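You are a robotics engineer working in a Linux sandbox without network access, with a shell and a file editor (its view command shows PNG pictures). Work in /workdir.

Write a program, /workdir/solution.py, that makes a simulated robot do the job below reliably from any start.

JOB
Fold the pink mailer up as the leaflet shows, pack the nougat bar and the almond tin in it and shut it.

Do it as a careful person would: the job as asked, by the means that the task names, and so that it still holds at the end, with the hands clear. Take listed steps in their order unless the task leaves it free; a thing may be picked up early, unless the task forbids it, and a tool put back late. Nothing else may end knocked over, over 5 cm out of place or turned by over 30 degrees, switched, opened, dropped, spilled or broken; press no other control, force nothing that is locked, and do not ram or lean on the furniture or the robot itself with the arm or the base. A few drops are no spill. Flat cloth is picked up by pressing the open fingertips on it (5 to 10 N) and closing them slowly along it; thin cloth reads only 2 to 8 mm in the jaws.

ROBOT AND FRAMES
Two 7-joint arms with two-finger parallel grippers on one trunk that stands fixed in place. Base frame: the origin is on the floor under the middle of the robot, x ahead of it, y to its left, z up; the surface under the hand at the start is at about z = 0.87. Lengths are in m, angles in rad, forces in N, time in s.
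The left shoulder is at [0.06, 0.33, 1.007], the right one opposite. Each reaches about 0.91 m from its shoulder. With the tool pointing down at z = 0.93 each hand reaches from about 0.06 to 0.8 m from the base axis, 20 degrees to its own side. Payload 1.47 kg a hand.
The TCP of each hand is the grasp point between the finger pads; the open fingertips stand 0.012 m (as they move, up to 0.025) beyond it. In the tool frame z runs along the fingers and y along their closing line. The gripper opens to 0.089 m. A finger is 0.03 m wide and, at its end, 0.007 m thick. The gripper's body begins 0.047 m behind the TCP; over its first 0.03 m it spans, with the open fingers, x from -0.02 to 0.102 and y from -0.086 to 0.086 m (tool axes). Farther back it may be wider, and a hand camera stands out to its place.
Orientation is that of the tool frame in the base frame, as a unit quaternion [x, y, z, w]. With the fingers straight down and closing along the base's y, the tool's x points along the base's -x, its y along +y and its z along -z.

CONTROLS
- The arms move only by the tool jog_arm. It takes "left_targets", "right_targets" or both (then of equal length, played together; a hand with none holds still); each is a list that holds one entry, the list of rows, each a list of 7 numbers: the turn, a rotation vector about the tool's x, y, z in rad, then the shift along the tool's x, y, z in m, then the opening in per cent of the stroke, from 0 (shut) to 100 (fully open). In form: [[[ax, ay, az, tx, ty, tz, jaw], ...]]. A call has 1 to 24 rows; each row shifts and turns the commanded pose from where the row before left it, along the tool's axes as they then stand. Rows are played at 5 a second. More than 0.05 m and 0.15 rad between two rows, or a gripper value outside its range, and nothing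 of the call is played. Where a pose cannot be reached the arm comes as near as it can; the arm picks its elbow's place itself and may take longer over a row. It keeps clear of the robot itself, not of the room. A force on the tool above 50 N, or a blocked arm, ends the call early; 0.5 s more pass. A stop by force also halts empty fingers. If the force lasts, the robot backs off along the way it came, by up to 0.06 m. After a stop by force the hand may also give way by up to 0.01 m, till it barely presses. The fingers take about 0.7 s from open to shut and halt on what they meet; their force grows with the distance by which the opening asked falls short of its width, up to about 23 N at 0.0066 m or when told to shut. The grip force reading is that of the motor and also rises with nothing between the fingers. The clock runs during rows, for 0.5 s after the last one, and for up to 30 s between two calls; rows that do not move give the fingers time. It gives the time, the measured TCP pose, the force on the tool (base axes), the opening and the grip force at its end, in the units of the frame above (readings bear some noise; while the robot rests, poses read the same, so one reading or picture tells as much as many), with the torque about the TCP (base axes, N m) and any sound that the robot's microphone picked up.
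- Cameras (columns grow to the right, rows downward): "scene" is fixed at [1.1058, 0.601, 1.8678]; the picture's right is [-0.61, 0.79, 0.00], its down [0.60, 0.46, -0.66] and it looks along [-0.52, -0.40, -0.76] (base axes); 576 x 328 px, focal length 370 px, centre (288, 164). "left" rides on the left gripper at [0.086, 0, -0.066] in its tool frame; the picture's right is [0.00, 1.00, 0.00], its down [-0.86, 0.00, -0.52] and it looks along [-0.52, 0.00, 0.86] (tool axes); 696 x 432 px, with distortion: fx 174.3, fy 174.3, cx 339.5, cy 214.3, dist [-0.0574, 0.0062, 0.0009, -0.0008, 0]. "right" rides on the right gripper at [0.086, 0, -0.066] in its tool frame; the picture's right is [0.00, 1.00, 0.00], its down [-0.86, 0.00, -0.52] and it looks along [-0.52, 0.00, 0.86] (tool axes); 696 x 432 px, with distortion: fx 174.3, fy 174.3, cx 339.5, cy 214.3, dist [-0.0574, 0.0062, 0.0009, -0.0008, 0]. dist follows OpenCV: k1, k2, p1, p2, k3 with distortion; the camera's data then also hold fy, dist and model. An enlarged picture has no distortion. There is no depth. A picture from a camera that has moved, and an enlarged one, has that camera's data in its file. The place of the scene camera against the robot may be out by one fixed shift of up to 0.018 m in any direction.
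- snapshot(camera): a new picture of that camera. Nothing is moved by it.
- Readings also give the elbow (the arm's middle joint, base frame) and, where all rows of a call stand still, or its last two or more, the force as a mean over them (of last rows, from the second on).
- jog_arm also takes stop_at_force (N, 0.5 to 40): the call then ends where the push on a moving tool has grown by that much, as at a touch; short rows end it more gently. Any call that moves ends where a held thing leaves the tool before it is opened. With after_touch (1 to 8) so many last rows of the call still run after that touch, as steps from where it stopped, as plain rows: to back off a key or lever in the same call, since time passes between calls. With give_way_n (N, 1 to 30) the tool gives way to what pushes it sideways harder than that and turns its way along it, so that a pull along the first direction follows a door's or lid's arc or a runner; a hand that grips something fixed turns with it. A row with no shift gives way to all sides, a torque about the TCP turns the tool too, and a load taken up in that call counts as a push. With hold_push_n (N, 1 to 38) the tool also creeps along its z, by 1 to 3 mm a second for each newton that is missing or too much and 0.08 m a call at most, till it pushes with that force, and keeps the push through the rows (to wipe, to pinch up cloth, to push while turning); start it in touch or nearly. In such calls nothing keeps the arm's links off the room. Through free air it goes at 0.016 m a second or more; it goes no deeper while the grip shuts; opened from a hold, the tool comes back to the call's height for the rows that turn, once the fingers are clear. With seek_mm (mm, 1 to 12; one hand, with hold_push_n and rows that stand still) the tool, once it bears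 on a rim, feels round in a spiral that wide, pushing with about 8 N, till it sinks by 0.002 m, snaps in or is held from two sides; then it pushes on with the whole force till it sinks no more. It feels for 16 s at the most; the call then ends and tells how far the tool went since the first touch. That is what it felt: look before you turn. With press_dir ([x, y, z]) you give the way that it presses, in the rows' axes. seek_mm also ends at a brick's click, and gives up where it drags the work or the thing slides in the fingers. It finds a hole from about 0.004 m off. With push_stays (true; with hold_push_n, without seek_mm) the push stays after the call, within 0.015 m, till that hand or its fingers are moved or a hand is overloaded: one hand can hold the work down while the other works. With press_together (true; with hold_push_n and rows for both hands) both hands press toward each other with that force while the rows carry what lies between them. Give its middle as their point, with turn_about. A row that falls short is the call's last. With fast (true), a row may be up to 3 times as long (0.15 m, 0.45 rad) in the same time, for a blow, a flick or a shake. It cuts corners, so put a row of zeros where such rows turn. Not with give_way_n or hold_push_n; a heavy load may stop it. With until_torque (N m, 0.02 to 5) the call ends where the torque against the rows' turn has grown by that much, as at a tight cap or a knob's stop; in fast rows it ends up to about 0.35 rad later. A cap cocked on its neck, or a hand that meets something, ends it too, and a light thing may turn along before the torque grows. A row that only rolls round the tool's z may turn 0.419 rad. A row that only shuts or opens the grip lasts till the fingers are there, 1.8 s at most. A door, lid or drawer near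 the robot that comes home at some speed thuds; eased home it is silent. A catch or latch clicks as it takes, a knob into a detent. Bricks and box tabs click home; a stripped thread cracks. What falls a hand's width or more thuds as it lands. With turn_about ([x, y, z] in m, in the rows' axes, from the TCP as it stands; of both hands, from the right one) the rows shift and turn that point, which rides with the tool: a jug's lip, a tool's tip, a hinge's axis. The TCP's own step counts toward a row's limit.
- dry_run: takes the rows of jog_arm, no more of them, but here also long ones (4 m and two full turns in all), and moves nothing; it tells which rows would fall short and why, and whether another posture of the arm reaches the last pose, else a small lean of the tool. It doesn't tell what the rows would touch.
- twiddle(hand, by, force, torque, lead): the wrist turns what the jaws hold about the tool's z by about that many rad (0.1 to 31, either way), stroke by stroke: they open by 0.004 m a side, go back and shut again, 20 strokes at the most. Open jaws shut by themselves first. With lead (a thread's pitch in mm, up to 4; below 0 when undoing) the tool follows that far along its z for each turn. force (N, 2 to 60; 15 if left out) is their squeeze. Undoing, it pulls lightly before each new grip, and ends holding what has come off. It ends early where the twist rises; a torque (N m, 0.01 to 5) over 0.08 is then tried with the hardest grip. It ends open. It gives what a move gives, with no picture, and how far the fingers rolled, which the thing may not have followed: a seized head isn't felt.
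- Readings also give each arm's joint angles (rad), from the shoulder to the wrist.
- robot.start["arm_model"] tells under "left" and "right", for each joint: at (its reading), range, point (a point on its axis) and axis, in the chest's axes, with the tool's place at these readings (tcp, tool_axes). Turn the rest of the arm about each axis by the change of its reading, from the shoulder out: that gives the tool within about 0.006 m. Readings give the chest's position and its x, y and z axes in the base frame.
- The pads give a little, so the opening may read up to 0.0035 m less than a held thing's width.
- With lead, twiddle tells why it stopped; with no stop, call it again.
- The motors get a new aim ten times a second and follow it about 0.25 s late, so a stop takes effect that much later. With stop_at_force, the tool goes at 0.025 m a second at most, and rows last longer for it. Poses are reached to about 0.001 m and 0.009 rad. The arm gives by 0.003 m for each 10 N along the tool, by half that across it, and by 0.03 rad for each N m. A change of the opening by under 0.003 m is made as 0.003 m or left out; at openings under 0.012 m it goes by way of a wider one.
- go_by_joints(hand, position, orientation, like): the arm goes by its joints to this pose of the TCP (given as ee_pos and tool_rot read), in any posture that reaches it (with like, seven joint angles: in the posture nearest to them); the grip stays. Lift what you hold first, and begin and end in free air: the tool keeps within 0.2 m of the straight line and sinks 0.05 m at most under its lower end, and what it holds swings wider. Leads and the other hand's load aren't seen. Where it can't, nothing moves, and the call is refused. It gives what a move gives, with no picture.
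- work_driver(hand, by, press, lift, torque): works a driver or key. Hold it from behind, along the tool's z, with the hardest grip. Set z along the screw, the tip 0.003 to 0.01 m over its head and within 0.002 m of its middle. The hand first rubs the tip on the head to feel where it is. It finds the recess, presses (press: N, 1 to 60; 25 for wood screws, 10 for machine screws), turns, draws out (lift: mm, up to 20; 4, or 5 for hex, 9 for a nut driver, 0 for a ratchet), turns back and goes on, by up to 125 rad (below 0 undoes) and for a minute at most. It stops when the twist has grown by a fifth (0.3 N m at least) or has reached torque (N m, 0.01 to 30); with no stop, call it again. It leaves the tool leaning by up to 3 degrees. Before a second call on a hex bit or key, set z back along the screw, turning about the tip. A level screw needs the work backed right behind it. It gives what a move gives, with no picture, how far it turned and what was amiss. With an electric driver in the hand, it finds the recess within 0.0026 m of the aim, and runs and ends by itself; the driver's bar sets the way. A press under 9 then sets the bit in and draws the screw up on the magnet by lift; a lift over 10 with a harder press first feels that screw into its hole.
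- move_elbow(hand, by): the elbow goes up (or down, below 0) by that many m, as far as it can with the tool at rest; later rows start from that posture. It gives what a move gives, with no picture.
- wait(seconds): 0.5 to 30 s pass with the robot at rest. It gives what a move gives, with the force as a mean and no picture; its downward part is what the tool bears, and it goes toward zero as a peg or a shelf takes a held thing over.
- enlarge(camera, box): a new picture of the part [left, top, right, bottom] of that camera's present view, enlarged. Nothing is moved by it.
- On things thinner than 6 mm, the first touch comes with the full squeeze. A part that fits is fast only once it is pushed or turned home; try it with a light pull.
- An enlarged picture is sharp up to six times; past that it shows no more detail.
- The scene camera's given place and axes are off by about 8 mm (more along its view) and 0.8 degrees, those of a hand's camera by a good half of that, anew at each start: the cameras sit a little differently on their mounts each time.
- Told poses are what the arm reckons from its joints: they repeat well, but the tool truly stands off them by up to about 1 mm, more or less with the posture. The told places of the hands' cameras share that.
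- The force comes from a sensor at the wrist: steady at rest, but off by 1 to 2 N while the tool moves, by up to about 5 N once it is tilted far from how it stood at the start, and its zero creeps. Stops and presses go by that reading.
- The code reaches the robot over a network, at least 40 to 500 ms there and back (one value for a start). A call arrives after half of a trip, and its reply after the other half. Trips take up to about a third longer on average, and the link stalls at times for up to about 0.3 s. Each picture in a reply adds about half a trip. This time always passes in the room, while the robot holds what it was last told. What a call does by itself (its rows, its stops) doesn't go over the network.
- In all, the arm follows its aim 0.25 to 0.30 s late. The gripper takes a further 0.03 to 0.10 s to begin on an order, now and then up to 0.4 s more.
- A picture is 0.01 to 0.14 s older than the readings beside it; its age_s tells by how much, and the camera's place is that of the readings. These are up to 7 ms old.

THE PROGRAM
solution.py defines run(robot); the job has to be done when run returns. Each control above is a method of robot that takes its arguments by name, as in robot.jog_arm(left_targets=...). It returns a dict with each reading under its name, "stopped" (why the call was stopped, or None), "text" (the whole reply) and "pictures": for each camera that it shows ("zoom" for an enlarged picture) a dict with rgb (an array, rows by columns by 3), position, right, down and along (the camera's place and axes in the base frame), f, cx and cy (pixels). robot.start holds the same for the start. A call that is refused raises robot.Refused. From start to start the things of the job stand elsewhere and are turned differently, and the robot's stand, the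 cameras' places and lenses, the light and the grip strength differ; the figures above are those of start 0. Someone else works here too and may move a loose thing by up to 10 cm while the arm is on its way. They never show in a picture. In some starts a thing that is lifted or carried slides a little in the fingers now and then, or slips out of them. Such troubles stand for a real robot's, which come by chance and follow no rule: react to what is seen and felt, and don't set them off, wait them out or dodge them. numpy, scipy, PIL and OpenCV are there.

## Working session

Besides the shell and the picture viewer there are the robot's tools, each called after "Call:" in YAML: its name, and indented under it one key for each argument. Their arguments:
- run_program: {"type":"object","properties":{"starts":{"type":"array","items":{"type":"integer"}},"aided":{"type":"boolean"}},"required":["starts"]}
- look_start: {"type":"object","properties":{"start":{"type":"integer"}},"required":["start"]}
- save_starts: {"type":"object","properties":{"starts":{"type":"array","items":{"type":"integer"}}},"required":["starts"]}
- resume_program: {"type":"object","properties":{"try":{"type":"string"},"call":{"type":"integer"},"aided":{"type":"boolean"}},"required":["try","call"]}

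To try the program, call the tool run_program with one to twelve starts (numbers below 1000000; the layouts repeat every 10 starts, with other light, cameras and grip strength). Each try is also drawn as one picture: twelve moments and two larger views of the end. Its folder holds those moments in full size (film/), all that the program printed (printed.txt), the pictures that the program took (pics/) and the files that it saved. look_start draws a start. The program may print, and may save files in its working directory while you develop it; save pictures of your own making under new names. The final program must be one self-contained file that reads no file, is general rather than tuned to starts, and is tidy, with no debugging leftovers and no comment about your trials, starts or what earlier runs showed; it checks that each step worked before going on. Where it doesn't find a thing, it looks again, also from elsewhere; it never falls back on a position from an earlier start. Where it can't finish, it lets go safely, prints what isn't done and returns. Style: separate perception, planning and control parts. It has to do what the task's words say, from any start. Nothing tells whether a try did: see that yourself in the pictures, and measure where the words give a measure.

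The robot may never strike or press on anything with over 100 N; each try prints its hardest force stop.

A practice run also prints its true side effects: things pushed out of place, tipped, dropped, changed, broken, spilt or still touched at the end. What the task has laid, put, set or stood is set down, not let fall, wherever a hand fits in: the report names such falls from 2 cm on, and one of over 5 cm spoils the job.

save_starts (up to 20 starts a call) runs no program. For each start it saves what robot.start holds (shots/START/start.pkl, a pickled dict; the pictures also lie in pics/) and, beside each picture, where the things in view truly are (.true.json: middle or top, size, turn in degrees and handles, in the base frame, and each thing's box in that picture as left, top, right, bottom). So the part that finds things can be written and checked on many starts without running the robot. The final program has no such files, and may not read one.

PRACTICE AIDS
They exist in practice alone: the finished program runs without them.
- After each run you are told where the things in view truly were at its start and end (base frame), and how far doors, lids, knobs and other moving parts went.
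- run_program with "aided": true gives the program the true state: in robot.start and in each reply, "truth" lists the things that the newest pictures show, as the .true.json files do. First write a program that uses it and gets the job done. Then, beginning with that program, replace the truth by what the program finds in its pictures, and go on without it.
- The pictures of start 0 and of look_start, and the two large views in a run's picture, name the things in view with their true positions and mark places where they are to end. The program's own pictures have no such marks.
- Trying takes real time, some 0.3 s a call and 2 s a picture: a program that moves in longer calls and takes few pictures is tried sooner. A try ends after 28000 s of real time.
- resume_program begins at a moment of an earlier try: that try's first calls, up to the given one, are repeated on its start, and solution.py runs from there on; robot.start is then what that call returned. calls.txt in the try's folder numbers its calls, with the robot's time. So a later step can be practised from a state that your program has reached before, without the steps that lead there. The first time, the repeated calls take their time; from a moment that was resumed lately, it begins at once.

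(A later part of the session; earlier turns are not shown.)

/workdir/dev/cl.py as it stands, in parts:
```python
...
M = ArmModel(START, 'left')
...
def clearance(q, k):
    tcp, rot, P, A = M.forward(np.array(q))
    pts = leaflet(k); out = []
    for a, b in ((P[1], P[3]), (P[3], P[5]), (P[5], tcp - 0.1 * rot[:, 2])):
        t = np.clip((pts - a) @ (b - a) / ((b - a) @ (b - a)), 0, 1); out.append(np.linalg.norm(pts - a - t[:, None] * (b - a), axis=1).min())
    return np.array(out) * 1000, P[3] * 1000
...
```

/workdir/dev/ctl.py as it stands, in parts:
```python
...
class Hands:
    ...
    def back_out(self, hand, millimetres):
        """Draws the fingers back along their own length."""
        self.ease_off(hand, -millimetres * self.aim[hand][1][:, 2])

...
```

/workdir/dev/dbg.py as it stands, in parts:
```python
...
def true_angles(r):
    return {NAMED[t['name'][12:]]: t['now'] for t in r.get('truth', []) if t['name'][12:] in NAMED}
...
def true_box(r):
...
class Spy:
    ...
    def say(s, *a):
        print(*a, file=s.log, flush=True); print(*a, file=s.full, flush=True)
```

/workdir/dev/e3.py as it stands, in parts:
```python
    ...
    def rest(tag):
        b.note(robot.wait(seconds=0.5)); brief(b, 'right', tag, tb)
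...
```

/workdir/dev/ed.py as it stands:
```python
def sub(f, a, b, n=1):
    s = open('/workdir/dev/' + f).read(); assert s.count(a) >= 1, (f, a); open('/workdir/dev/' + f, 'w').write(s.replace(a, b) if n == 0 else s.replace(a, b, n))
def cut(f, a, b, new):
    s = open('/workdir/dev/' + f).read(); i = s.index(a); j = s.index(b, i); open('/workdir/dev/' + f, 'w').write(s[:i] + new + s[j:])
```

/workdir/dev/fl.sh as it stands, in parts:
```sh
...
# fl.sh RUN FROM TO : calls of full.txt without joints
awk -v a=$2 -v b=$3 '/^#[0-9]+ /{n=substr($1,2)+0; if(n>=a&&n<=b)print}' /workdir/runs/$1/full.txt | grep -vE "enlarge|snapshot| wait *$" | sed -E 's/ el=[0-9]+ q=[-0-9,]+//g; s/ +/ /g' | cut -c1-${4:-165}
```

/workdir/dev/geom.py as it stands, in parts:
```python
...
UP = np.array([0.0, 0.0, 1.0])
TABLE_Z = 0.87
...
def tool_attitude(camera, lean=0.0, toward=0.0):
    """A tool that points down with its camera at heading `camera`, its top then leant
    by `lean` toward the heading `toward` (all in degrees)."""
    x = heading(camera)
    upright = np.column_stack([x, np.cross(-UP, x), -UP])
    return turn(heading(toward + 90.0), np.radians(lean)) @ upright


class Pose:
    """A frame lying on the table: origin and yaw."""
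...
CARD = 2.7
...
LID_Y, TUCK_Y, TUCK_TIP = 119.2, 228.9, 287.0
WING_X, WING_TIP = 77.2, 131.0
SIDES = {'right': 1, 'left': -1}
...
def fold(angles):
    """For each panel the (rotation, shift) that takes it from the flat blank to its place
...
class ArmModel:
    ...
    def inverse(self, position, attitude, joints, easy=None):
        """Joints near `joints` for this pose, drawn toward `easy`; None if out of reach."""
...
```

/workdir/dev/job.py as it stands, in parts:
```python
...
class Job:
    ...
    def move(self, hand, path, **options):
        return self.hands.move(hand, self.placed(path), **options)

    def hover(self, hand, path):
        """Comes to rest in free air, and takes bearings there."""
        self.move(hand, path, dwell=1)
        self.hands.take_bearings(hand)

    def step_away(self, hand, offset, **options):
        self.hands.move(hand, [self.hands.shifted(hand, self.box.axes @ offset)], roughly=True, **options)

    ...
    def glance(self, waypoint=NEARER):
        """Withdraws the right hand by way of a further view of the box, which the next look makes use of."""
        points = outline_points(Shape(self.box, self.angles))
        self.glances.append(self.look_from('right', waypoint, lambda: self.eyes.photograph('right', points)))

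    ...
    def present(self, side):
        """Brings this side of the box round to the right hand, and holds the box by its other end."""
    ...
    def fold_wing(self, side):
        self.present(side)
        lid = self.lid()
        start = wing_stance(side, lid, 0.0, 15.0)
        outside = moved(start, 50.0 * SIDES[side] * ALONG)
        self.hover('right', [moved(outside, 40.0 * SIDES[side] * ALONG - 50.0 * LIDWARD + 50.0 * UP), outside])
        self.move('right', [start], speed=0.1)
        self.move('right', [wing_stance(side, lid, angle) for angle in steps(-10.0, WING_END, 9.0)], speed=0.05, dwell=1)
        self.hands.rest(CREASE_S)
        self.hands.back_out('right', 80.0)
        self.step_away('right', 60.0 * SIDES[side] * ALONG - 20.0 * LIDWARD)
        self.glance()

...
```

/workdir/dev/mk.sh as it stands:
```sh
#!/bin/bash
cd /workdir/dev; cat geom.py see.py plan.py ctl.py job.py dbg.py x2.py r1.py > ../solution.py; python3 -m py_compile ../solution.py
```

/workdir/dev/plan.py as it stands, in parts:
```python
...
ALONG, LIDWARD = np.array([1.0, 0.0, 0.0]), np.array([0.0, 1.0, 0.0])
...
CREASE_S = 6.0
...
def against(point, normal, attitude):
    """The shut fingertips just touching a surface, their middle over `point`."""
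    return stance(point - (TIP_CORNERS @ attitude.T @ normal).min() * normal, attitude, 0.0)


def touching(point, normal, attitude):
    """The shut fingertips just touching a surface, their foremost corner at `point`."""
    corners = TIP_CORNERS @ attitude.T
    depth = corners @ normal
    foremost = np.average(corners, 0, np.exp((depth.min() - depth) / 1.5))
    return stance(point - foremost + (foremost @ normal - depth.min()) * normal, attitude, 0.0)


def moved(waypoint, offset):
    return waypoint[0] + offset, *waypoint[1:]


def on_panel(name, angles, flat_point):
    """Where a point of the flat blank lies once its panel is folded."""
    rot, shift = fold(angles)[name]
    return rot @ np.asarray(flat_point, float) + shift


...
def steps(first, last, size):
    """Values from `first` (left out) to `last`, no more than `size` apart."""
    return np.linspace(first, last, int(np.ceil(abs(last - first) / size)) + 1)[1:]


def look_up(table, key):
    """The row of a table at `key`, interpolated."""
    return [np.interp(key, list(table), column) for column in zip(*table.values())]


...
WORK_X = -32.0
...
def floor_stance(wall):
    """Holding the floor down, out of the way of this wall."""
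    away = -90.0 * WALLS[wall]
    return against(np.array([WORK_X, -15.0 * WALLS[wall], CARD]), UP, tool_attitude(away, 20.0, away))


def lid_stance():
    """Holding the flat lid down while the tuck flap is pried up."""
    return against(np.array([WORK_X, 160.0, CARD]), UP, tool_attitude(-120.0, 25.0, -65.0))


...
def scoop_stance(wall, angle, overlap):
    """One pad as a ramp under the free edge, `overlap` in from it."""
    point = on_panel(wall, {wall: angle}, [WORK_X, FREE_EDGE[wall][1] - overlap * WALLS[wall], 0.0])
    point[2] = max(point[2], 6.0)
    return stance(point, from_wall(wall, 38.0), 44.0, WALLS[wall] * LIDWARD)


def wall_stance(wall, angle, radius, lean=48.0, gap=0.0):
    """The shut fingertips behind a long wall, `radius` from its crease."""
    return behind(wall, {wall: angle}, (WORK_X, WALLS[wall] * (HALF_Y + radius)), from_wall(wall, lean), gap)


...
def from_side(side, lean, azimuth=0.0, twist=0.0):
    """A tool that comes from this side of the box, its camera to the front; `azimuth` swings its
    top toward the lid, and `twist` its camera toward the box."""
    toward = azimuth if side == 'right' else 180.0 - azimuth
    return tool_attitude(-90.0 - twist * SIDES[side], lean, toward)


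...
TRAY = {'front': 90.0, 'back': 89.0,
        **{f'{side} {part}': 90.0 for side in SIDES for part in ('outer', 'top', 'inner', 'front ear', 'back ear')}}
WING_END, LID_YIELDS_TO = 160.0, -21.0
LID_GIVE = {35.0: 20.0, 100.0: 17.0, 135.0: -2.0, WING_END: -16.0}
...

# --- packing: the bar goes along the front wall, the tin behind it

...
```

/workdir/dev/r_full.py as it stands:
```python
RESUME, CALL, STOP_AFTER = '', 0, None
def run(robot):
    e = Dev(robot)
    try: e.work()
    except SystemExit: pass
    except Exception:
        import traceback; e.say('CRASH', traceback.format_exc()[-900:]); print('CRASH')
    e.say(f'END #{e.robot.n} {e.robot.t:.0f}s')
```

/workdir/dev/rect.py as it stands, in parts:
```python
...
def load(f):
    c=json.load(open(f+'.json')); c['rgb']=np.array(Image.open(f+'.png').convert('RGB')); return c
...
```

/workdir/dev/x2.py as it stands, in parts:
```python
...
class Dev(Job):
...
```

```bash
cd /workdir/dev; cut -c1-200 ../runs/049_start23/log.txt
```

```text
== #296 0s fold in the right wing
#297 L1 r moved=[-0.2 -0.3],0 err=[-0.9  1.3],0.7 cov=0.84 
1 -31.4 0.1 [0.1 0.2 0.5] [ 1.8 -0.9] -0.7
13 -31.2 4.3 [0.8 1.4 0.4] [ 1.5 -1.2] -1.2
24 -25.4 9.3 [1.3 2.5 0.7] [ 2.  -2.3] -1.4
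35 -17.3 18.1 [2.2 3.9 1.2] [ 2.1 -3.8] -2.0
47 -14.0 30.5 [1.6 4.1 1.1] [ 2.4 -4.3] -2.4
58 -10.8 44.2 [2.  3.6 1.4] [ 2.1 -3.8] -2.2
69 -8.2 53.8 [2.  4.  0.9] [ 1.6 -2.7] -2.0
81 -7.4 71.1 [2.7 2.9 0.6] [ 0.6 -1.4] -1.4
92 -8.3 84.0 [2.9 1.9 1.3] [-0.5 -0.7] -0.7
103 -15.2 99.1 [2.9 1.1 0.6] [-0.8 -0. ] -0.5
115 -30.2 82.7 [ 0.8 -0.3  0.3] [ 1.4 -0.1] -0.5
126 -29.4 51.8 [ 0.2 -0.   0.9] [ 1.8 -0.8] -0.7
137 -29.4 51.8 [-0.1  0.2  1. ] [ 1.8 -0.8] -0.7
149 -30.5 52.6 [ 0.7 -0.   1. ] [ 0.6 -0.5] -0.5
160 -35.4 60.0 [ 1.4 -0.8  1.9] [ 0.7 -0.5] -0.4
60.3
#323 L2 rr moved=[0.3 0.6],-1 err=[-1.5  1.4],0.2 cov=0.86 RW=49/52
  NOT DONE #323 back=89 front=90 LBE=90 LFE=90 LI=90 LO=90 LT=90 lid=-31 RBE=90 RFE=90 RI=90 RO=90 RT=90 RW=49 tuck=18
#324 L3 r moved=[-0.2 -0.4],0 err=[-1.7  1. ],0.3 cov=0.80 
1 -29.5 51.4 [0.3 0.1 0.4] [ 1.6 -0.8] -0.3
13 -29.5 51.4 [0.2 0.3 0.3] [ 1.6 -0.8] -0.3
24 -29.5 51.4 [ 0.3 -0.1  0.5] [ 1.6 -0.9] -0.3
35 -29.5 51.4 [ 0.4 -0.   0.3] [ 1.6 -0.9] -0.3
47 -26.9 51.4 [ 0.6 -0.1  0.2] [ 1.3 -0.2] -0.1
58 -26.9 51.8 [ 0.4 -0.1  0.3] [ 1.6 -0.9] -0.3
69 -26.2 53.7 [0.5 0.1 0.6] [ 1.5 -0.7] -0.3
81 -25.6 66.4 [1.1 0.8 0.8] [ 1.6 -0.9] -0.3
92 -24.2 80.0 [1.7 0.4 0.6] [ 0.6 -0.6] -0.0
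103 -22.6 101.6 [2.7 0.9 0.7] [ 0.4 -0.7] -0.1
115 -29.9 85.0 [ 0.8 -0.4  0.6] [ 1.5 -0.7] -0.3
126 -29.4 53.8 [0.1 0.3 0.7] [ 1.6 -0.9] -0.3
137 -29.4 53.8 [-0.2  0.1  0.5] [ 1.6 -0.9] -0.3
149 -30.4 54.3 [ 0.7 -0.2  1. ] [ 0.6 -0.6] -0.0
160 -35.3 60.1 [ 1.  -0.8  1.4] [ 0.6 -0.6] -0.0
60.4
#350 L4 rr moved=[0.3 0.5],-0 err=[-1.4  1.5],0.3 cov=0.87 RW=51/53
  NOT DONE #350 back=89 front=90 LBE=90 LFE=90 LI=90 LO=90 LT=90 lid=-31 RBE=90 RFE=90 RI=90 RO=90 RT=90 RW=51 tuck=19
#351 L5 r moved=[ 0.2 -0.3],0 err=[-1.1  1.3],0.4 cov=0.82 
1 -29.5 52.8 [ 0.  -0.1  0.1] [ 1.  -1.1] -0.4
13 -29.5 52.8 [ 0.1 -0.2  1. ] [ 1.1 -1.3] -0.4
24 -29.5 52.8 [0.4 0.2 0.5] [ 1.  -1.2] -0.4
35 -29.5 52.8 [0.1 0.3 0.3] [ 0.9 -1. ] -0.4
47 -29.4 53.8 [0.1 0.4 0.6] [ 1.  -1.2] -0.4
58 -29.4 53.8 [-0.   0.1  0.3] [ 1.  -1.2] -0.4
69 -28.3 54.7 [0.4 0.6 0.6] [ 0.9 -1. ] -0.4
81 -26.3 64.7 [0.7 0.3 0.6] [ 0.8 -0.7] -0.4
92 -25.5 79.7 [ 2.  -0.1  0.2] [ 0.1 -1.1] -0.3
103 -22.5 101.0 [1.6 0.2 0.4] [-0.  -0.8] -0.1
115 -29.5 84.4 [ 0.7 -0.3  0.4] [ 1.3 -0.8] -0.2
126 -29.4 55.2 [-0.1  0.3  0.7] [ 1.2 -1.4] -0.6
137 -29.4 54.8 [0.1 0.  0.6] [ 1.  -1.2] -0.4
149 -30.5 54.3 [ 0.3 -0.3  0.8] [ 0.6 -0.6] -0.1
160 -35.1 61.0 [ 0.7 -0.3  1.8] [ 0.  -0.9] -0.1
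61.0
#378 L6 rr moved=[-0.5  0.2],-0 err=[-1.6  1.5],0.3 cov=0.88 RW=52/54
  NOT DONE #378 back=89 front=90 LBE=90 LFE=90 LI=90 LO=90 LT=90 lid=-31 RBE=90 RFE=90 RI=90 RO=90 RT=90 RW=52 tuck=19
#379 L7 r moved=[ 0.2 -0.2],0 err=[-1.5  1.3],0.4 cov=0.81 
1 -29.5 53.7 [0.  0.  0.5] [ 1.4 -1.1] -0.4
13 -29.5 53.7 [0.2 0.1 0.4] [ 1.3 -0.9] -0.4
24 -29.5 53.7 [0.2 0.1 0.3] [ 1.3 -1. ] -0.4
35 -29.5 53.7 [0.1 0.2 0.3] [ 1.4 -1.2] -0.4
47 -29.5 53.9 [ 0.  -0.5  0.5] [ 1.  -1.4] -0.6
58 -29.5 53.9 [0.4 0.2 0.3] [ 1.3 -1. ] -0.4
69 -27.8 55.1 [0.6 0.2 0.3] [ 1.3 -1. ] -0.4
81 -26.7 65.6 [1.  0.6 0.2] [ 1.2 -0.7] -0.4
92 -25.8 80.7 [ 1.6 -0.6  0.4] [ 1.  -0.5] -0.2
103 -23.7 100.0 [2.4 0.9 0.2] [ 0.3 -0.8] -0.1
115 -29.7 84.1 [ 0.4 -0.   0. ] [ 1.2 -0.7] -0.4
126 -29.4 55.5 [-0.  -0.1  0.3] [ 1.6 -1.4] -0.6
137 -29.4 55.2 [-0.2  0.4  0.4] [ 1.4 -1.2] -0.4
149 -31.2 54.2 [ 0.5 -0.4  0.5] [ 0.8 -0.7] -0.0
160 -36.0 61.2 [ 1.1 -0.6  0.7] [ 0.6 -0.8] -0.0
61.4
#405 L8 rr moved=[0.3 0.1],-0 err=[-1.   1.2],0.2 cov=0.89 RW=52/54
  NOT DONE #405 back=89 front=90 LBE=90 LFE=90 LI=90 LO=90 LT=90 lid=-31 RBE=90 RFE=90 RI=90 RO=90 RT=90 RW=52 tuck=19
END #408 860s
```

```bash
cd /workdir/dev; python3 - <<'E'
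from ed import *
cut('plan.py', "WING_END, LID_YIELDS_TO", "# --- packing", '''WING_PUSH = {0.0: (0.0, 24.0), 35.0: (20.0, 24.0), 72.0: (17.0, 24.0), 100.0: (5.0, 30.0), 135.0: (-3.0, 30.0), 160.0: (-16.0, 28.0)}
WING_TOOL = {30.0: (58.0, 38.0, 40.0), 80.0: (48.0, 15.0, 40.0), 125.0: (33.0, -10.0, 5.0)}
LID_YIELDS_TO = -21.0


def wing_stance(side, lid, angle, height, gap=0.0):
    """A corner of the shut fingertips behind a wing, `height` above the lid's hinge."""
    name = side + ' wing'
    angles = {**TRAY, 'lid': lid, name: angle}
    point = on_panel(name, angles, [SIDES[side] * (WING_X + 30.0), LID_Y + height, -gap])
    return touching(point, -fold(angles)[name][0][:, 2], from_side(side, *look_up(WING_TOOL, angle)))


def wing_path(side, lid, wing):
    """A flat wing is pushed low down, where it has little lever on the lid; the lid and the box give way even so.
    Once the wing stands out from the lid, the push moves up, away from the wing's slanted edge."""
    flat = wing < 30.0
    path = []
    for angle in steps(-10.0, max(WING_PUSH), 9.0):
        give, height = look_up(WING_PUSH, angle if flat else max(angle, 100.0))
        path.append(wing_stance(side, (max(lid, LID_YIELDS_TO) if flat else lid) + give, angle, height))
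    return path


''')
sub('job.py', "start = wing_stance(side, lid, 0.0, 15.0)", "start = wing_stance(side, lid, 0.0, 24.0, 15.0)")
sub('job.py', "[wing_stance(side, lid, angle) for angle in steps(-10.0, WING_END, 9.0)]", "wing_path(side, lid, self.angle(side + ' wing'))")
E
sed -n '/^TRAY/,/^GRIP_H/p' plan.py
cat > r1.py <<'E'
RESUME, CALL, STOP_AFTER = '047_start23', 294, 'fold in the left wing'
TRIES = 2
def fold_wing(self, side):
    self.present(side)
    lid = self.lid()
    start = wing_stance(side, lid, 0.0, 24.0, 15.0)
    outside = moved(start, 50.0 * SIDES[side] * ALONG)
    self.hover('right', [moved(outside, 40.0 * SIDES[side] * ALONG - 50.0 * LIDWARD + 50.0 * UP), outside])
    self.move('right', [start], speed=0.1)
    path = wing_path(side, lid, self.angle(side + ' wing')); out = []
    for k in range(1, len(path), 2):
        self.move('right', path[k - 1:k + 1] if k < len(path) - 2 else path[k - 1:], speed=0.05)
        a = true_angles(self.robot.last); t = true_box(self.robot.last); r = self.robot.last
        out.append(f"{a.get(side + ' wing', 0):.0f}/{a.get('lid', 99):.0f}/{np.linalg.norm(r['right_ft_force']):.0f}N")
    self.hands.rest(CREASE_S)
    self.say(*out, true_angles(self.robot.last).get(side + ' wing'))
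    self.hands.back_out('right', 80.0)
    self.step_away('right', 60.0 * SIDES[side] * ALONG - 20.0 * LIDWARD)
    self.glance()
Dev.fold_wing = fold_wing
E
tail -n +2 r_full.py >> r1.py; ./mk.sh
```

```text
TRAY = {'front': 90.0, 'back': 89.0,
        **{f'{side} {part}': 90.0 for side in SIDES for part in ('outer', 'top', 'inner', 'front ear', 'back ear')}}
WING_PUSH = {0.0: (0.0, 24.0), 35.0: (20.0, 24.0), 72.0: (17.0, 24.0), 100.0: (5.0, 30.0), 135.0: (-3.0, 30.0), 160.0: (-16.0, 28.0)}
WING_TOOL = {30.0: (58.0, 38.0, 40.0), 80.0: (48.0, 15.0, 40.0), 125.0: (33.0, -10.0, 5.0)}
LID_YIELDS_TO = -21.0


def wing_stance(side, lid, angle, height, gap=0.0):
    """A corner of the shut fingertips behind a wing, `height` above the lid's hinge."""
    name = side + ' wing'
    angles = {**TRAY, 'lid': lid, name: angle}
    point = on_panel(name, angles, [SIDES[side] * (WING_X + 30.0), LID_Y + height, -gap])
    return touching(point, -fold(angles)[name][0][:, 2], from_side(side, *look_up(WING_TOOL, angle)))


def wing_path(side, lid, wing):
    """A flat wing is pushed low down, where it has little lever on the lid; the lid and the box give way even so.
    Once the wing stands out from the lid, the push moves up, away from the wing's slanted edge."""
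    flat = wing < 30.0
    path = []
    for angle in steps(-10.0, max(WING_PUSH), 9.0):
        give, height = look_up(WING_PUSH, angle if flat else max(angle, 100.0))
        path.append(wing_stance(side, (max(lid, LID_YIELDS_TO) if flat else lid) + give, angle, height))
    return path


# --- packing: the bar goes along the front wall, the tin behind it

GRIP_HEIGHT = 5.0
```

Call:
resume_program:
  try: "047_start23"
  call: 294
  aided: true

```text
start 23: the program ran to its end; ended at 768 s after 54 calls; force stops 0; side effects: gift mailer front is still touched; picture: runs/050_start23/film.png
truly, at the start (base frame, m): pink mailer middle [0.621, -0.038, 0.871], turned 68.0 degrees; nougat bar middle [0.64, -0.449, 0.879], turned 168.0 degrees; pink mailer inside top [0.618, -0.037, 0.873], turned 68.0 degrees; almond tin middle [0.658, 0.26, 0.88], turned 90.0 degrees; mailer leaflet middle [0.455, 0.443, 1.003], turned 87.0 degrees
truly, at the end (base frame, m): pink mailer middle [0.486, -0.075, 0.872], turned 100.0 degrees; nougat bar middle [0.642, -0.54, 0.879], turned 160.0 degrees; pink mailer inside top [0.482, -0.076, 0.873], turned 100.0 degrees; almond tin middle [0.658, 0.26, 0.88], turned 90.0 degrees; pink mailer right front ear middle [0.502, 0.014, 0.902], turned to 89.5 degrees (shut 90.0, open 0.0); pink mailer front wall middle [0.541, -0.065, 0.903], turned to 89.9 degrees (shut 90.0, open 0.0); pink mailer right wall top middle [0.471, 0.009, 0.934], turned to 92.9 degrees (shut 90.0, open 0.0); pink mailer right inner wall middle [0.471, 0.005, 0.903], turned to 86.5 degrees (shut 90.0, open 0.0); pink mailer right outer wall middle [0.47, 0.012, 0.903], turned to 89.6 degrees (shut 90.0, open 0.0); pink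 mailer right back ear middle [0.439, 0.003, 0.902], turned to 89.5 degrees (shut 90.0, open 0.0); pink mailer back wall middle [0.43, -0.085, 0.903], turned to 89.2 degrees (shut 90.0, open 0.0); pink mailer right lid wing middle [0.415, -0.011, 0.994], turned to 94.4 degrees (shut 90.0, open 0.0); pink mailer left inner wall middle [0.5, -0.155, 0.903], turned to 88.8 degrees (shut 90.0, open 0.0); pink mailer left wall top middle [0.501, -0.159, 0.935], turned to 90.6 degrees (shut 90.0, open 0.0); pink mailer left outer wall middle [0.501, -0.162, 0.903], turned to 89.6 degrees (shut 90.0, open 0.0); pink mailer lid middle [0.407, -0.089, 0.985], turned to -23.4 degrees (shut 90.0, open 0.0)
truly, parts that move: pink mailer front wall turns from 90 (shut) to 0 (open) degrees: 89.6 at the start, 87.7 to 91.2 on the way, 89.9 at the end; pink mailer left wall top turns from 90 (shut) to 0 (open) degrees: 90.6 at the start, 90.6 to 90.6 on the way, 90.6 at the end; pink mailer left inner wall turns from 90 (shut) to 0 (open) degrees: 88.7 at the start, 88.7 to 88.8 on the way, 88.8 at the end; pink mailer left outer wall turns from 90 (shut) to 0 (open) degrees: 89.6 at the start, 89.5 to 89.6 on the way, 89.6 at the end; pink mailer left back ear turns from 90 (shut) to 0 (open) degrees: 89.5 at the start, 89.5 to 89.5 on the way, 89.5 at the end; pink mailer back wall turns from 90 (shut) to 0 (open) degrees: 89.3 at the start, 88.8 to 91.2 on the way, 89.2 at the end; pink mailer right front ear turns from 90 (shut) to 0 (open) degrees: 89.5 at the start, 89.5 to 89.5 on the way, 89.5 at the end; pink mailer right inner wall turns from 90 (shut) to 0 (open) degrees: 86.4 at the start, 86.4 to 86.5 on the way, 86.5 at the end
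```

```bash
cd /workdir/dev; cut -c1-200 ../runs/050_start23/log.txt
```

```text
== #296 0s fold in the right wing
#297 L1 r moved=[-0.2 -0.3],0 err=[-0.9  1.3],0.7 cov=0.84 
3/-31/1N 11/-24/4N 26/-14/5N 46/-7/4N 62/-4/5N 88/-9/4N 110/-13/4N 129/-21/3N 160/-30/2N 160.6
#317 L2 rr moved=[1.1 0.8],-1 err=[-0.8  1.8],0.3 cov=0.90 RW=91/95
== #317 704s fold in the left wing
#325 L3 lr moved=[-8.  -4.7],0 err=[-2.6 -3. ],0.1 cov=0.89 
#329 L4 r moved=[-1.1 -2.5],-0 err=[-3.2 -2.7],-0.1 cov=0.74 
4/-20/1N 12/99/3N 28/99/4N 45/99/4N 63/-4/3N 85/-13/3N 108/-13/3N 125/-18/3N 157/-26/2N 156.5
#348 L5 rr moved=[-0.   0.1],-0 err=[-3.2 -2.4],-0.4 cov=0.83 LW=92/92
END #348 768s
```

```bash
cd /workdir/dev; for r in 20 24 27; do echo "--- $r"; grep -E "swing_lid|tuck_in|pin:1[0-9]|shut:" ../runs/047_start$r/full.txt | grep -v "^  " | sed -E 's/ el=[0-9]+ q=[-0-9,]+//g; s/ +/ /g; s/ [0-9]+s / /; s/<shut:[0-9]//' | cut -c1-150 | head -22; done
```

```text
--- 20
#368 pin:10<crease_tuck:1 l tip=[101.1 0.7 65.6] F=[0 0 0] op=59.5 
#369 pin:11<crease_tuck:1 l tip=[97.3 -1.8 61.3] F=[ 7 4 21] op=62.4 off=[-3. -0.4],0 
#370 look:6<pin:12 enlarge off=[-3. -0.4],0 
#381 hover:2<swing_lid:3 r tip=[-28.9 140.8 166.3] F=[1 0 0] op=0.0 
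#382 swing_lid:4 r tip=[-26.9 140. 98.6] F=[1 0 0] op=0.0 
#383 swing_lid:5 r tip=[-26.8 -14.8 114.7] F=[1 1 3] op=0.0 lid=54 back=91 
#384 swing_lid:6 wait 
#385 swing_lid:7 r tip=[-27.3 52.6 152.4] F=[1 1 0] op=0.0 lid=25 
#386 tuck_in:2 r tip=[-26.7 30. 177.1] F=[2 1 0] op=85.6 
#387 tuck_in:3 r tip=[-27.2 -33.3 131.5] F=[1 1 1] op=85.6 lid=41 
#388 tuck_in:4 r tip=[-27.2 -18.6 106.3] F=[-1 -3 2] op=41.6 tuck=115 lid=50 
#389 tuck_in:5 r tip=[-26.9 -26.3 85.1] F=[-1 -1 2] op=41.6 lid=63 
#390 tuck_in:6 r tip=[-27.7 -45.3 84. ] F=[0 2 2] op=64.8 tuck=103 lid=73 
#391 tuck_in:7 r tip=[-27.5 -47.8 61.9] F=[0 0 4] op=64.3 tuck=88 lid=91 
#392 tuck_in:8 r tip=[-27.6 -47.9 120.6] F=[0 0 0] op=64.0 
#393 shut:4 l tip=[99.8 1.8 82.8] F=[0 0 0] op=59.5 STOP stopped in row 4 (left hand): the held t
#394 shut:4 l tip=[100.9 -0.8 120.7] F=[0 0 0] op=59.5 
#395 withdraw:1 l tip=[223. 46.8 301.4] F=[0 0 0] op=59.5 r tip=[-297.1 84.1 273.2] F=[1 0 0] op=64.0 
#396 withdraw:4 go_by_joints r tip=[-297.1 84.3 272.9] F=[1 0 0] op=64.0 
#397 shut:6 wait 
--- 24
#372 pin:10<crease_tuck:1 l tip=[101.3 -0.5 64.6] F=[ 0 -1 0] op=59.6 
#373 pin:11<crease_tuck:1 l tip=[97.2 -2.3 61.8] F=[ 7 4 21] op=62.4 
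#374 look:6<pin:12 enlarge 
#385 hover:2<swing_lid:3 r tip=[-28.2 140.2 167.3] F=[ 0 -1 0] op=0.0 
#386 swing_lid:4 r tip=[-28.6 140.6 97.1] F=[ 0 -1 0] op=0.0 
#387 swing_lid:5 r tip=[-28.4 -14.5 114.2] F=[0 0 2] op=0.0 lid=54 tuck=60 
#388 swing_lid:6 wait 
#389 swing_lid:7 r tip=[-28.7 53.3 152.1] F=[ 1 -1 0] op=0.0 lid=26 back=91 
#390 tuck_in:2 r tip=[-28. 30. 176.2] F=[ 1 -1 0] op=85.6 
#391 tuck_in:3 r tip=[-28. -33.1 131.4] F=[1 0 1] op=86.0 lid=41 
#392 tuck_in:4 r tip=[-28.5 -18.2 106. ] F=[-1 -3 3] op=40.8 tuck=117 lid=49 
#393 tuck_in:5 r tip=[-28.6 -26.6 84.8] F=[ 0 -2 4] op=40.4 lid=64 
#394 tuck_in:6 r tip=[-28.6 -44.9 83.6] F=[-1 1 2] op=64.0 tuck=102 lid=74 LW=89 
#395 tuck_in:7 r tip=[-28.1 -47.6 62.5] F=[0 0 6] op=64.0 tuck=88 lid=91 
#396 tuck_in:8 r tip=[-27.9 -47.8 120. ] F=[ 0 -1 1] op=63.6 
#397 shut:4 l tip=[100.3 1.3 70.1] F=[0 0 0] op=59.6 STOP stopped in row 3 (left hand): the held t
#398 shut:4 l tip=[100.4 -0.7 121.1] F=[ 0 -1 0] op=59.6 
#399 withdraw:1 l tip=[225.3 50.6 301.5] F=[-1 -1 0] op=59.6 r tip=[-296.3 87.6 272.8] F=[ 1 -1 0] op=63.6 
#400 withdraw:4 go_by_joints r tip=[-295.9 87.2 271.9] F=[ 0 -1 0] op=63.6 
#401 shut:6 wait 
--- 27
#394 pin:10<crease_tuck:1 l tip=[101.9 0. 65. ] F=[0 0 0] op=60.1 
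#395 pin:11<crease_tuck:1 l tip=[97.2 -2.5 62.5] F=[ 6 4 20] op=62.7 
#396 look:6<pin:12 enlarge 
#407 hover:2<swing_lid:3 r tip=[-27.2 142.1 167.1] F=[0 0 0] op=0.0 
#408 swing_lid:4 r tip=[-29.6 140.2 97.7] F=[ 0 0 -1] op=0.0 
#409 swing_lid:5 r tip=[-29.1 -12.1 118.3] F=[-1 0 0] op=0.0 off=[ -3.5 -60.2],34 lid=12 tuck=57 back=91 LT=95 STOP stopped in row 15 (left hand): the
#410 swing_lid:5 r tip=[-28.7 -14.2 114.5] F=[-1 0 0] op=0.0 off=[ -5.3 -64.6],33 
#411 swing_lid:6 wait off=[ -5.3 -64.6],33 
#412 swing_lid:7 r tip=[-27.9 53.3 151.8] F=[0 0 0] op=0.0 off=[ -5.3 -64.6],33 lid=5 LI=85 
#413 tuck_in:2 r tip=[-28. 30.5 176.6] F=[0 0 0] op=86.1 off=[ -5.3 -64.6],33 
#414 tuck_in:3 r tip=[-27.3 -35.5 139.8] F=[ 1 -1 10] op=88.4 off=[-22.4 -55.6],31 lid=30 tuck=98 
#415 tuck_in:4 r tip=[-29.2 -17.2 108.5] F=[0 0 5] op=41.6 off=[-29.9 -35. ],24 tuck=154 
#416 tuck_in:5 r tip=[-28.2 -26.4 94.5] F=[ 1 2 17] op=44.9 off=[-28.1 -46.5],19 tuck=146 
#417 tuck_in:6 r tip=[-30.1 -44.9 94.5] F=[-2 4 18] op=68.0 off=[-27.6 -53.4],16 tuck=130 
#418 tuck_in:7 r tip=[-28.3 -49.2 82.3] F=[ 2 2 34] op=71.6 off=[-27.9 -53.2],15 lid=47 tuck=135 LW=88 
#419 tuck_in:8 r tip=[-27.7 -47.9 111.8] F=[1 0 0] op=64.4 off=[-23.8 -60.5],12 tuck=121 lid=16 LW=85 STOP stopped in row 5 (right hand): the held 
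#420 tuck_in:8 r tip=[-28.1 -47.9 120.2] F=[0 0 0] op=64.7 off=[-24. -62.1],10 tuck=114 lid=12 
#421 shut:4 l tip=[97.6 0.5 92.5] F=[ 0 -1 0] op=60.1 off=[-24. -62.1],10 
#422 withdraw:1 l tip=[230.6 48.8 301.7] F=[ 0 -1 0] op=60.1 r tip=[-288.1 94.7 272.9] F=[0 0 0] op=64.4 off=[-22.8 -62.4],9 tuck=86 lid=6 
#423 withdraw:4 go_by_joints r tip=[-290.1 93.5 272.3] F=[0 0 0] op=64.4 off=[-22.8 -62.4],9 
#424 shut:6 wait off=[-22.8 -62.4],9 
```

```bash
cd /workdir/dev; grep -E "^#(13[1-9]|14[0-9]) " ../runs/047_start22/full.txt | grep -v enlarge | cut -c1-230; python3 cl.py 047_start22 125 | head -20; cat cl.py
```

```text
#131 235s hover:2<hold_down:1  r tip=[-32.3  14.2  79.9] F=[0 1 0] op=0.0 el=130 q=-16,1,27,118,22,60,89  
#132 239s hold_down:2<raise_front_wall:2  r tip=[-32.1  14.9   7.6] F=[0 1 1] op=0.0 el=129 q=-14,7,26,124,23,49,87  STOP stopped in row 2 (right hand): the force
#133 241s hold_down:5<raise_front_wall:2  r tip=[-33.4  14.9   7. ] F=[12  3 32] op=0.0 el=129 q=-14,7,26,124,22,48,87  
#134 L14 l moved=[-1.1 -0.6],-0 err=[ 0.2 -1.2],-0.2 cov=0.94 
#135 245s hover:2<pry:4  l tip=[ -32.4 -103.1   31.8] F=[0 0 0] op=49.6 el=125 q=39,24,-2,93,5,60,35  
#136 246s pry:5<raise_front_wall:4  l tip=[ -32.  -102.3    9.7] F=[0 0 0] op=49.6 el=125 q=39,26,-2,94,6,57,35  
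#137 248s pry:6<raise_front_wall:4  l tip=[ -31.8 -101.8    2.6] F=[-1  0  2] op=49.6 el=125 q=39,26,-2,95,6,56,36  STOP stopped in row 1 (left hand): the force 
#138 251s pry:7<raise_front_wall:4  l tip=[-34.3 -89.    2. ] F=[  2 -13   4] op=52.5 el=124 q=41,29,-2,91,5,58,38 off=[-2.6  3.8],0  
#139 256s pry:10<raise_front_wall:4  l tip=[-34.7 -70.7  44.4] F=[  2 -13   7] op=52.5 el=124 q=41,28,-1,85,5,64,38 off=[-3.4  5.8],0 front=41 
#140 258s pry:11<raise_front_wall:4  l tip=[-31.8 -86.6  41.6] F=[0 1 1] op=49.6 el=125 q=39,25,-1,90,6,61,36 off=[-3.4  5.8],0 front=17 
#141 261s withdraw:1<pry:12  l tip=[  99.2 -292.4  299.6] F=[-1  1  0] op=49.6 el=127 q=39,-37,1,123,-19,71,43 off=[-3.4  5.8],0  
#142 L15 l moved=[-3.   5.5],0 err=[ 0.4 -0.3],0.0 cov=0.92 front=15/17
#143 265s hover:2<scoop:2  l tip=[ -33.4 -116.    48.4] F=[1 1 1] op=43.7 el=128 q=45,15,-18,112,54,48,-7  
#144 266s scoop:3<raise_front_wall:9  l tip=[ -31.7 -113.1   20.6] F=[1 1 1] op=43.7 el=127 q=44,18,-17,112,58,46,-12  
#145 269s scoop:4<raise_front_wall:9  l tip=[-33.  -57.5  53.8] F=[ 0 -4  0] op=44.3 el=126 q=50,20,-19,105,55,47,-2 front=65 
#146 272s scoop:4<raise_front_wall:9  l tip=[-33.  -57.1  54.1] F=[ 0 -3  0] op=44.3 el=126 q=50,20,-19,104,55,47,-2  
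#147 274s step_away:1<raise_front_wall:10  l tip=[-33.3 -67.1  64.3] F=[0 0 2] op=43.7 el=127 q=49,18,-19,106,54,48,-2 front=34 STOP stopped in row 3 (right hand): the force
#148 275s let_go:10  r tip=[-33.7  12.6   7.7] F=[1 1 3] op=0.0 el=129 q=-14,7,26,123,22,47,87  
#149 277s let_go:11  r tip=[-32.5  36.2  73.2] F=[0 1 0] op=0.0 el=130 q=-16,1,24,119,22,59,86  
60 stroke:8<to_wall_station:9 [ 44.  19.  -9. 102.   3.  59. -11.] el [ 169.  234. 1267.] {1: 199, 7: 188, 2: 119, 3: 132}
61 stroke:9<to_wall_station:9 [ 44.  20.  -9. 103.   3.  57. -11.] el [ 172.  232. 1265.] {1: 197, 7: 186, 2: 115, 3: 128}
136 pry:5<raise_front_wall:4 [39. 26. -2. 94.  6. 57. 35.] el [ 196.  221. 1249.] {1: 195, 7: 183, 2: 120, 3: 130}
137 pry:6<raise_front_wall:4 [39. 26. -2. 95.  6. 56. 36.] el [ 197.  220. 1247.] {1: 195, 7: 183, 2: 119, 3: 129}
143 hover:2<scoop:2 [ 45.  15. -18. 112.  54.  48.  -7.] el [ 160.  254. 1277.] {1: 163, 7: 154, 2: 65, 3: 89}
144 scoop:3<raise_front_wall:9 [ 44.  18. -17. 112.  58.  46. -12.] el [ 170.  245. 1270.] {1: 162, 7: 152, 2: 61, 3: 84}
145 scoop:4<raise_front_wall:9 [ 50.  20. -19. 105.  55.  47.  -2.] el [ 169.  227. 1264.] {1: 192, 7: 181, 2: 101, 3: 119}
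146 scoop:4<raise_front_wall:9 [ 50.  20. -19. 104.  55.  47.  -2.] el [ 169.  227. 1264.] {1: 192, 7: 181, 2: 102, 3: 119}
147 step_away:1<raise_front_wall:10 [ 49.  18. -19. 106.  54.  48.  -2.] el [ 164.  236. 1270.] {1: 187, 7: 177, 2: 97, 3: 115}
151 let_go:10 [ 49.  18. -19. 106.  54.  48.  -2.] el [ 164.  236. 1270.] {1: 188, 7: 177, 2: 98, 3: 116}
152 let_go:11 [ 47.  11. -21. 107.  48.  54.   1.] el [ 144.  267. 1286.] {1: 176, 7: 167, 2: 97, 3: 115}
160 raise_front_wall:12 [ 56.  21. -37. 117.  78.  57. -30.] el [ 166.  229. 1266.] {1: 142, 7: 134, 2: 27, 3: 57}
161 raise_front_wall:13 [ 57.  23. -35. 114.  79.  56. -28.] el [ 168.  218. 1261.] {1: 160, 7: 151, 2: 50, 3: 75}
162 overfold_wall:3<raise_front_wall:14 [ 62.  28. -33. 104.  80.  52. -18.] el [ 168.  188. 1246.] {1: 208, 7: 197, 2: 111, 3: 129}
163 overfold_wall:9<raise_front_wall:14 [ 62.  28. -33. 104.  80.  52. -18.] el [ 169.  187. 1244.] {1: 209, 7: 198, 2: 112, 3: 130}
164 overfold_wall:9<raise_front_wall:14 [ 62.  28. -33. 104.  81.  52. -19.] el [ 169.  186. 1244.] {1: 210, 7: 198, 2: 113, 3: 130}
166 overfold_wall:11<raise_front_wall:14 [ 59.  21. -35. 111.  76.  54. -22.] el [ 162.  220. 1264.] {1: 173, 7: 163, 2: 67, 3: 91}
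167 step_away:1<overfold_wall:12 [ 58.  14. -37. 114.  69.  57. -19.] el [ 146.  253. 1281.] {1: 150, 7: 142, 2: 50, 3: 77}
186 hold_down:5<raise_back_wall:7 [ 38.  32.   3.  89.  18.  46. 120.] el [ 216.  203. 1226.] {1: 187, 7: 172, 2: 124, 3: 129}
211 carry:6<present:7 [ 43.  15.  -9. 105.   3.  61.  98.] el [ 159.  249. 1276.] {1: 195, 7: 184, 2: 116, 3: 129}
exec(open('lk.py').read())
import json
START = pickle.load(open('/workdir/shots/2/start.pkl', 'rb'))
M = ArmModel(START, 'left')
LEAF = {0:(.446,.559,84),1:(.418,.545,94),2:(.483,.416,91),3:(.455,.443,87),4:(.439,.618,88),5:(.422,.569,81),6:(.436,.475,88),7:(.412,.534,92),9:(.43,.594,93),'w':(.41,.42,92)}
def leaflet(k):
    x, y, a = LEAF[k]; u = heading(a); w = heading(a - 90)
    return np.array([np.array([x, y, 0]) + u * s + w * (-0.0965 + 0.193 * t) + UP * (1.135 - 0.265 * t) for s in np.linspace(-.21, .21, 22) for t in np.linspace(0, 1, 12)])
def clearance(q, k):
    tcp, rot, P, A = M.forward(np.array(q))
    pts = leaflet(k); out = []
    for a, b in ((P[1], P[3]), (P[3], P[5]), (P[5], tcp - 0.1 * rot[:, 2])):
        t = np.clip((pts - a) @ (b - a) / ((b - a) @ (b - a)), 0, 1); out.append(np.linalg.norm(pts - a - t[:, None] * (b - a), axis=1).min())
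    return np.array(out) * 1000, P[3] * 1000
if __name__ == '__main__':
    for n, where, h, q in pickle.load(open(f'/workdir/runs/{sys.argv[1]}/trace.pkl', 'rb')):
        if h == 'left':
            cs = {k: clearance(q, k)[0] for k in (1, 7, 2, 3)}
            if min(c.min() for c in cs.values()) < float(sys.argv[2]): print(n, where, np.degrees(q).round(), 'el', clearance(q, 1)[1].round(), {k: int(c.min()) for k, c in cs.items()})
```

```bash
cd /workdir/dev; cat > t5.py <<'E'
exec(open('cl.py').read().split("if __name__")[0])
tr = {n: q for n, w, h, q in pickle.load(open('/workdir/runs/047_start22/trace.pkl', 'rb')) if h == 'left'}
def test(station, wp, seed):
    box = Pose(station[0], station[1], TABLE_Z, np.radians(station[2]))
    q = M.inverse(box.point(wp[0]), box.axes @ wp[1], np.array(tr[seed]))
    if q is None: return ' none'
    return '%4d' % min(clearance(q, k)[0].min() for k in (2, 3, 'w'))
def under(lean):
    u = wall_stance('front', 28.0, 50.0, lean); return moved(u, -30.0 * LIDWARD)
W = {'scoop': (scoop_stance('front', 0.0, -12.0), 144), 'under48': (under(48), 160), 'under38': (under(38), 160), 'wall60': (wall_stance('front', 60, 46), 161),
     'away': (moved(wall_stance('front', 66, 46), -40*LIDWARD+40*UP), 167), 'lid25': (lid_stance(), 186),
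     'lid35': (against(np.array([WORK_X, 160.0, CARD]), UP, tool_attitude(-120.0, 35.0, -65.0)), 186), 'floor': (floor_stance('back'), 186)}
print(' ' * 22, *[k[:7].rjust(4) for k in W])
for st in ((0.49,-0.15,180),(0.49,-0.19,180),(0.49,-0.21,180),(0.49,-0.23,180),(0.47,-0.21,180),(0.49,-0.19,195),(0.49,-0.19,165),(0.49,-0.15,210),(0.47,-0.18,205)):
    print(st, *[test(st, *v).rjust(7) for v in W.values()])
E
python3 t5.py; grep -h "(left hand)" ../runs/04[3-7]*/full.txt | grep -E "^#[0-9]+ [0-9]+s \S+ +r tip" | cut -c1-60 | head; echo; grep -h "(right hand)" ../runs/04[3-7]*/full.txt | grep -E "^#[0-9]+ [0-9]+s \S+ +l tip" | grep -v " r tip" | cut -c1-60 | head
```

```text
                       scoop under48 under38 wall60 away lid25 lid35 floor
(0.49, -0.15, 180)      56      23      48      59      47     126     127      98
(0.49, -0.19, 180)      72      50      70      78      70     152     133     104
(0.49, -0.21, 180)      80      60      80      88      81    none     140     106
(0.49, -0.23, 180)      88      71      90      98      89    none     157     107
(0.47, -0.21, 180)      82      59      80      89      79    none     144     114
(0.49, -0.19, 195)      84      61      78      92      73    none     142     117
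(0.49, -0.19, 165)      69      51      72      74      73     136     122      89
(0.49, -0.15, 210)      98      84      94     106      91     130     146     116
(0.47, -0.18, 205)     108      94     103     117      99     147     154     129
#442 1037s swing_lid:5<shut:2  r tip=[-27.8 -13.8 114.3] F=[
#409 928s swing_lid:5<shut:2  r tip=[-29.1 -12.1 118.3] F=[-

#147 274s step_away:1<raise_front_wall:10  l tip=[-33.3 -67.
```

```bash
cd /workdir/dev; cat ed.py; cat ev.py; cat mock.py; sed -n 392,412p job.py
```

```text
def sub(f, a, b, n=1):
    s = open('/workdir/dev/' + f).read(); assert s.count(a) >= 1, (f, a); open('/workdir/dev/' + f, 'w').write(s.replace(a, b) if n == 0 else s.replace(a, b, n))
def cut(f, a, b, new):
    s = open('/workdir/dev/' + f).read(); i = s.index(a); j = s.index(b, i); open('/workdir/dev/' + f, 'w').write(s[:i] + new + s[j:])
exec(open('lk.py').read())
import os
def one(f):
    d = load(f)
    if d['tag'] != 'look' or d['true'] is None: return None
    t = Pose(*d['true']); old = Pose(*d['found']); oc = d['outcomes']; sw = d['swept']
    if oc and oc[0].get('lid') == 91.0: oc = [{'lid': 91.0, 'tuck': 89.0}, {'lid': 50.0, 'tuck': 56.0}, {'lid': 80.0, 'tuck': 55.0}]
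    t0 = time.process_time()
    s = fit_mailer(d['views'], Shape(Pose(*d['prior']), d['prior_angles']), oc, sw, d['locked'])
    dt = time.process_time() - t0
    e = lambda b: (*t.local(b.origin)[:2], np.degrees(wrap(b.yaw - t.yaw)))
    ae = lambda a: {k: a.get(k, 0.0) - v for k, v in d['angles'].items()}
    o, n = ae(d['found_angles']), ae(s.angles)
    txt = ' '.join(f'{abbr(k)}={o[k]:.0f}>{n[k]:.0f}' for k in o if max(abs(o[k]), abs(n[k])) > 5.5 and abs(o[k] - n[k]) > 2)
    return f, e(old), e(s.box), coverage(d['views'], s), dt, txt, np.mean([min(abs(v), 10) for v in o.values()]), np.mean([min(abs(v), 10) for v in n.values()])
if __name__ == '__main__':
    from multiprocessing import Pool
    fs = [f for a in sys.argv[1:] for f in sorted(glob.glob(f'/workdir/runs/{a}/look*.pkl'))]
    with Pool(2) as p: rs = [r for r in p.map(one, fs) if r]
    for f, o, n, c, dt, txt, *_ in rs:
        if txt or np.abs(np.array(o) - n).max() > 1.2 or c < 0.65: print(f[14:], np.array(o), np.array(n), f'{c:.2f} {dt:.1f}s', txt)
    print('rms old', np.sqrt(np.mean(np.array([r[1] for r in rs]) ** 2, 0)) * 10, 'new', np.sqrt(np.mean(np.array([r[2] for r in rs]) ** 2, 0)) * 10, 'ang', np.mean([r[6:] for r in rs], 0) * 10, 't', np.mean([r[4] for r in rs]), 'cov min', min(r[3] for r in rs))
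"""kinematic stand-in for the robot: catches crashes and too long rows before a real run"""
import pickle, sys, os, numpy as np
from scipy.spatial.transform import Rotation as R
os.makedirs('/tmp/mock', exist_ok=True); os.chdir('/tmp/mock')
S = {}; exec(open('/workdir/solution.py').read(), S)
FAIL = float(sys.argv[1]) if len(sys.argv) > 1 else 0; rng = np.random.default_rng(int(sys.argv[2]) if len(sys.argv) > 2 else 0)
def stack():
    f = sys._getframe(); out = {}
    while f: out.setdefault(f.f_code.co_name, f.f_locals); f = f.f_back
    return out
Shape, Pose = S['Shape'], S['Pose']; W = dict(strokes=0)
def fit(views, shape, outcomes, swept, locked):
    box = shape.box
    if 'to_wall_station' in stack():
        W['strokes'] += 1
        if W['strokes'] > 1: box = S['WALL_STATION']
    return Shape(box, {**shape.angles, **(outcomes[0] if outcomes and rng.random() > 8 * FAIL else {})})
def sight(item, views, near, reach):
    next(iter(views), None); st = stack()
    if 'in_tray' in st: return Pose(*near.point([0, -29 if item.length > 99 else 22, 0]), near.yaw)
    if 'bar_parked' in st: return S['BAR_PARKING']
    return near if reach < 200 else Pose(.64, .3 if item.hand == 'left' else -.3, .87, .3)
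S.update(fit_mailer=fit, coverage=lambda *a: .9, search=lambda v, s, *a: Shape(Pose(.58, .05, .87, .4), s.angles), best_sighting=sight,
         calibrate=lambda v, s: (s, {'left': np.ones(6), 'right': np.ones(6)}), agreement=lambda *a: (1, 1))
class Mock:
    class Refused(Exception): pass
    def __init__(s):
        s.start = pickle.load(open('/workdir/shots/0/start.pkl', 'rb')); s.r = dict(s.start); s.rows = 0; s.calls = 0
    def reply(s, **k): s.calls += 1; s.r['time_s'] = s.rows / 5 + s.calls * .8; return {**s.r, 'stopped': None, 'text': 'taken', **k}
    def jog_arm(s, **k):
        st = stack()
        for h in ('left', 'right'):
            if h + '_targets' not in k: continue
            rows = k[h + '_targets'][0]; assert 1 <= len(rows) <= 24
            p = np.array(s.r[h + '_ee_pos']); Q = R.from_quat(s.r[h + '_tool_rot'])
            for row in rows:
                assert np.linalg.norm(row[:3]) <= .15 and np.linalg.norm(row[3:6]) <= .05 and 0 <= row[6] <= 100, row
                p = p + Q.apply(row[3:6]); Q = Q * R.from_rotvec(row[:3])
            o = max(row[6] * .889, 9.4 if 'squeeze_roll' in st else 3)
            if abs(o - 32) < .1 or abs(o - 51) < .1: o += 3
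            s.r[h + '_ee_pos'] = p; s.r[h + '_tool_rot'] = Q.as_quat(); s.r[h + '_opening'] = o / 1000
        s.rows += len(rows)
        if rng.random() < FAIL: return s.reply(stopped='force over 50 N')
        return s.reply(text='heard: click' if 'lock_roll' in st and 'hold_push_n' in k else 'taken')
    def go_by_joints(s, hand, position, orientation, like): s.r.update({hand + '_ee_pos': position, hand + '_tool_rot': orientation, hand + '_joint angles': like}); return s.reply()
    def wait(s, **k): s.rows += k['seconds'] * 5; return s.reply()
    def snapshot(s, camera): return dict(text='taken', stopped=None, pictures=s.start['pictures'])
    def enlarge(s, camera, box): assert box[0] < box[2] and box[1] < box[3], box; return s.reply(pictures={'zoom': s.start['pictures'][camera]})
m = Mock(); S['run'](m); print(m.calls, m.rows / 5)
if os.path.exists('log.txt'): print(open('log.txt').read()[-700:])
        self.move('right', [under], speed=0.06)
        self.check_handle()
        self.move('left', [moved(held, -3.0 * UP)], speed=0.05, dwell=2)
        self.move('right', [chain_stance(side, angle) for angle in steps(16.0, 90.0, 8.0)], speed=0.08)
        self.move('right', [roll_stance(side, *entry) for entry in ROLL_OVER], speed=0.04, dwell=4)

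    def squeeze_roll(self, side):
        """The tabs scrape over the floor on the last stretch; rocking the jaws outward lifts them."""
        for height, leans in ((30.0, (-1.0, 3.0, 7.0)), (25.0, (-1.0, 3.0, 7.0, 11.0)), (33.0, (-1.0, 5.0, 11.0)), (25.0, (-1.0,))):
            self.move('right', [astride_roll(side, height, 22.0, -4.0)], speed=0.03)
            for lean in leans:
                self.move('right', [astride_roll(side, height + 1.0, 0.0, lean)], speed=0.02, spin=0.08, dwell=2)
                if self.hands.opening('right') < 7.0:
                    raise Trouble(f'the {side} side wall is not between the fingers')
                if self.hands.opening('right') < 11.0:
                    self.move('right', [astride_roll(side, height + 1.0, 0.0)], spin=0.15)
                    return
        raise Trouble(f'the {side} inner wall does not go in')

    def lock_roll(self, side):
        """The squeezing jaws draw the tabs down into their slots, and a push from above seats them."""
```

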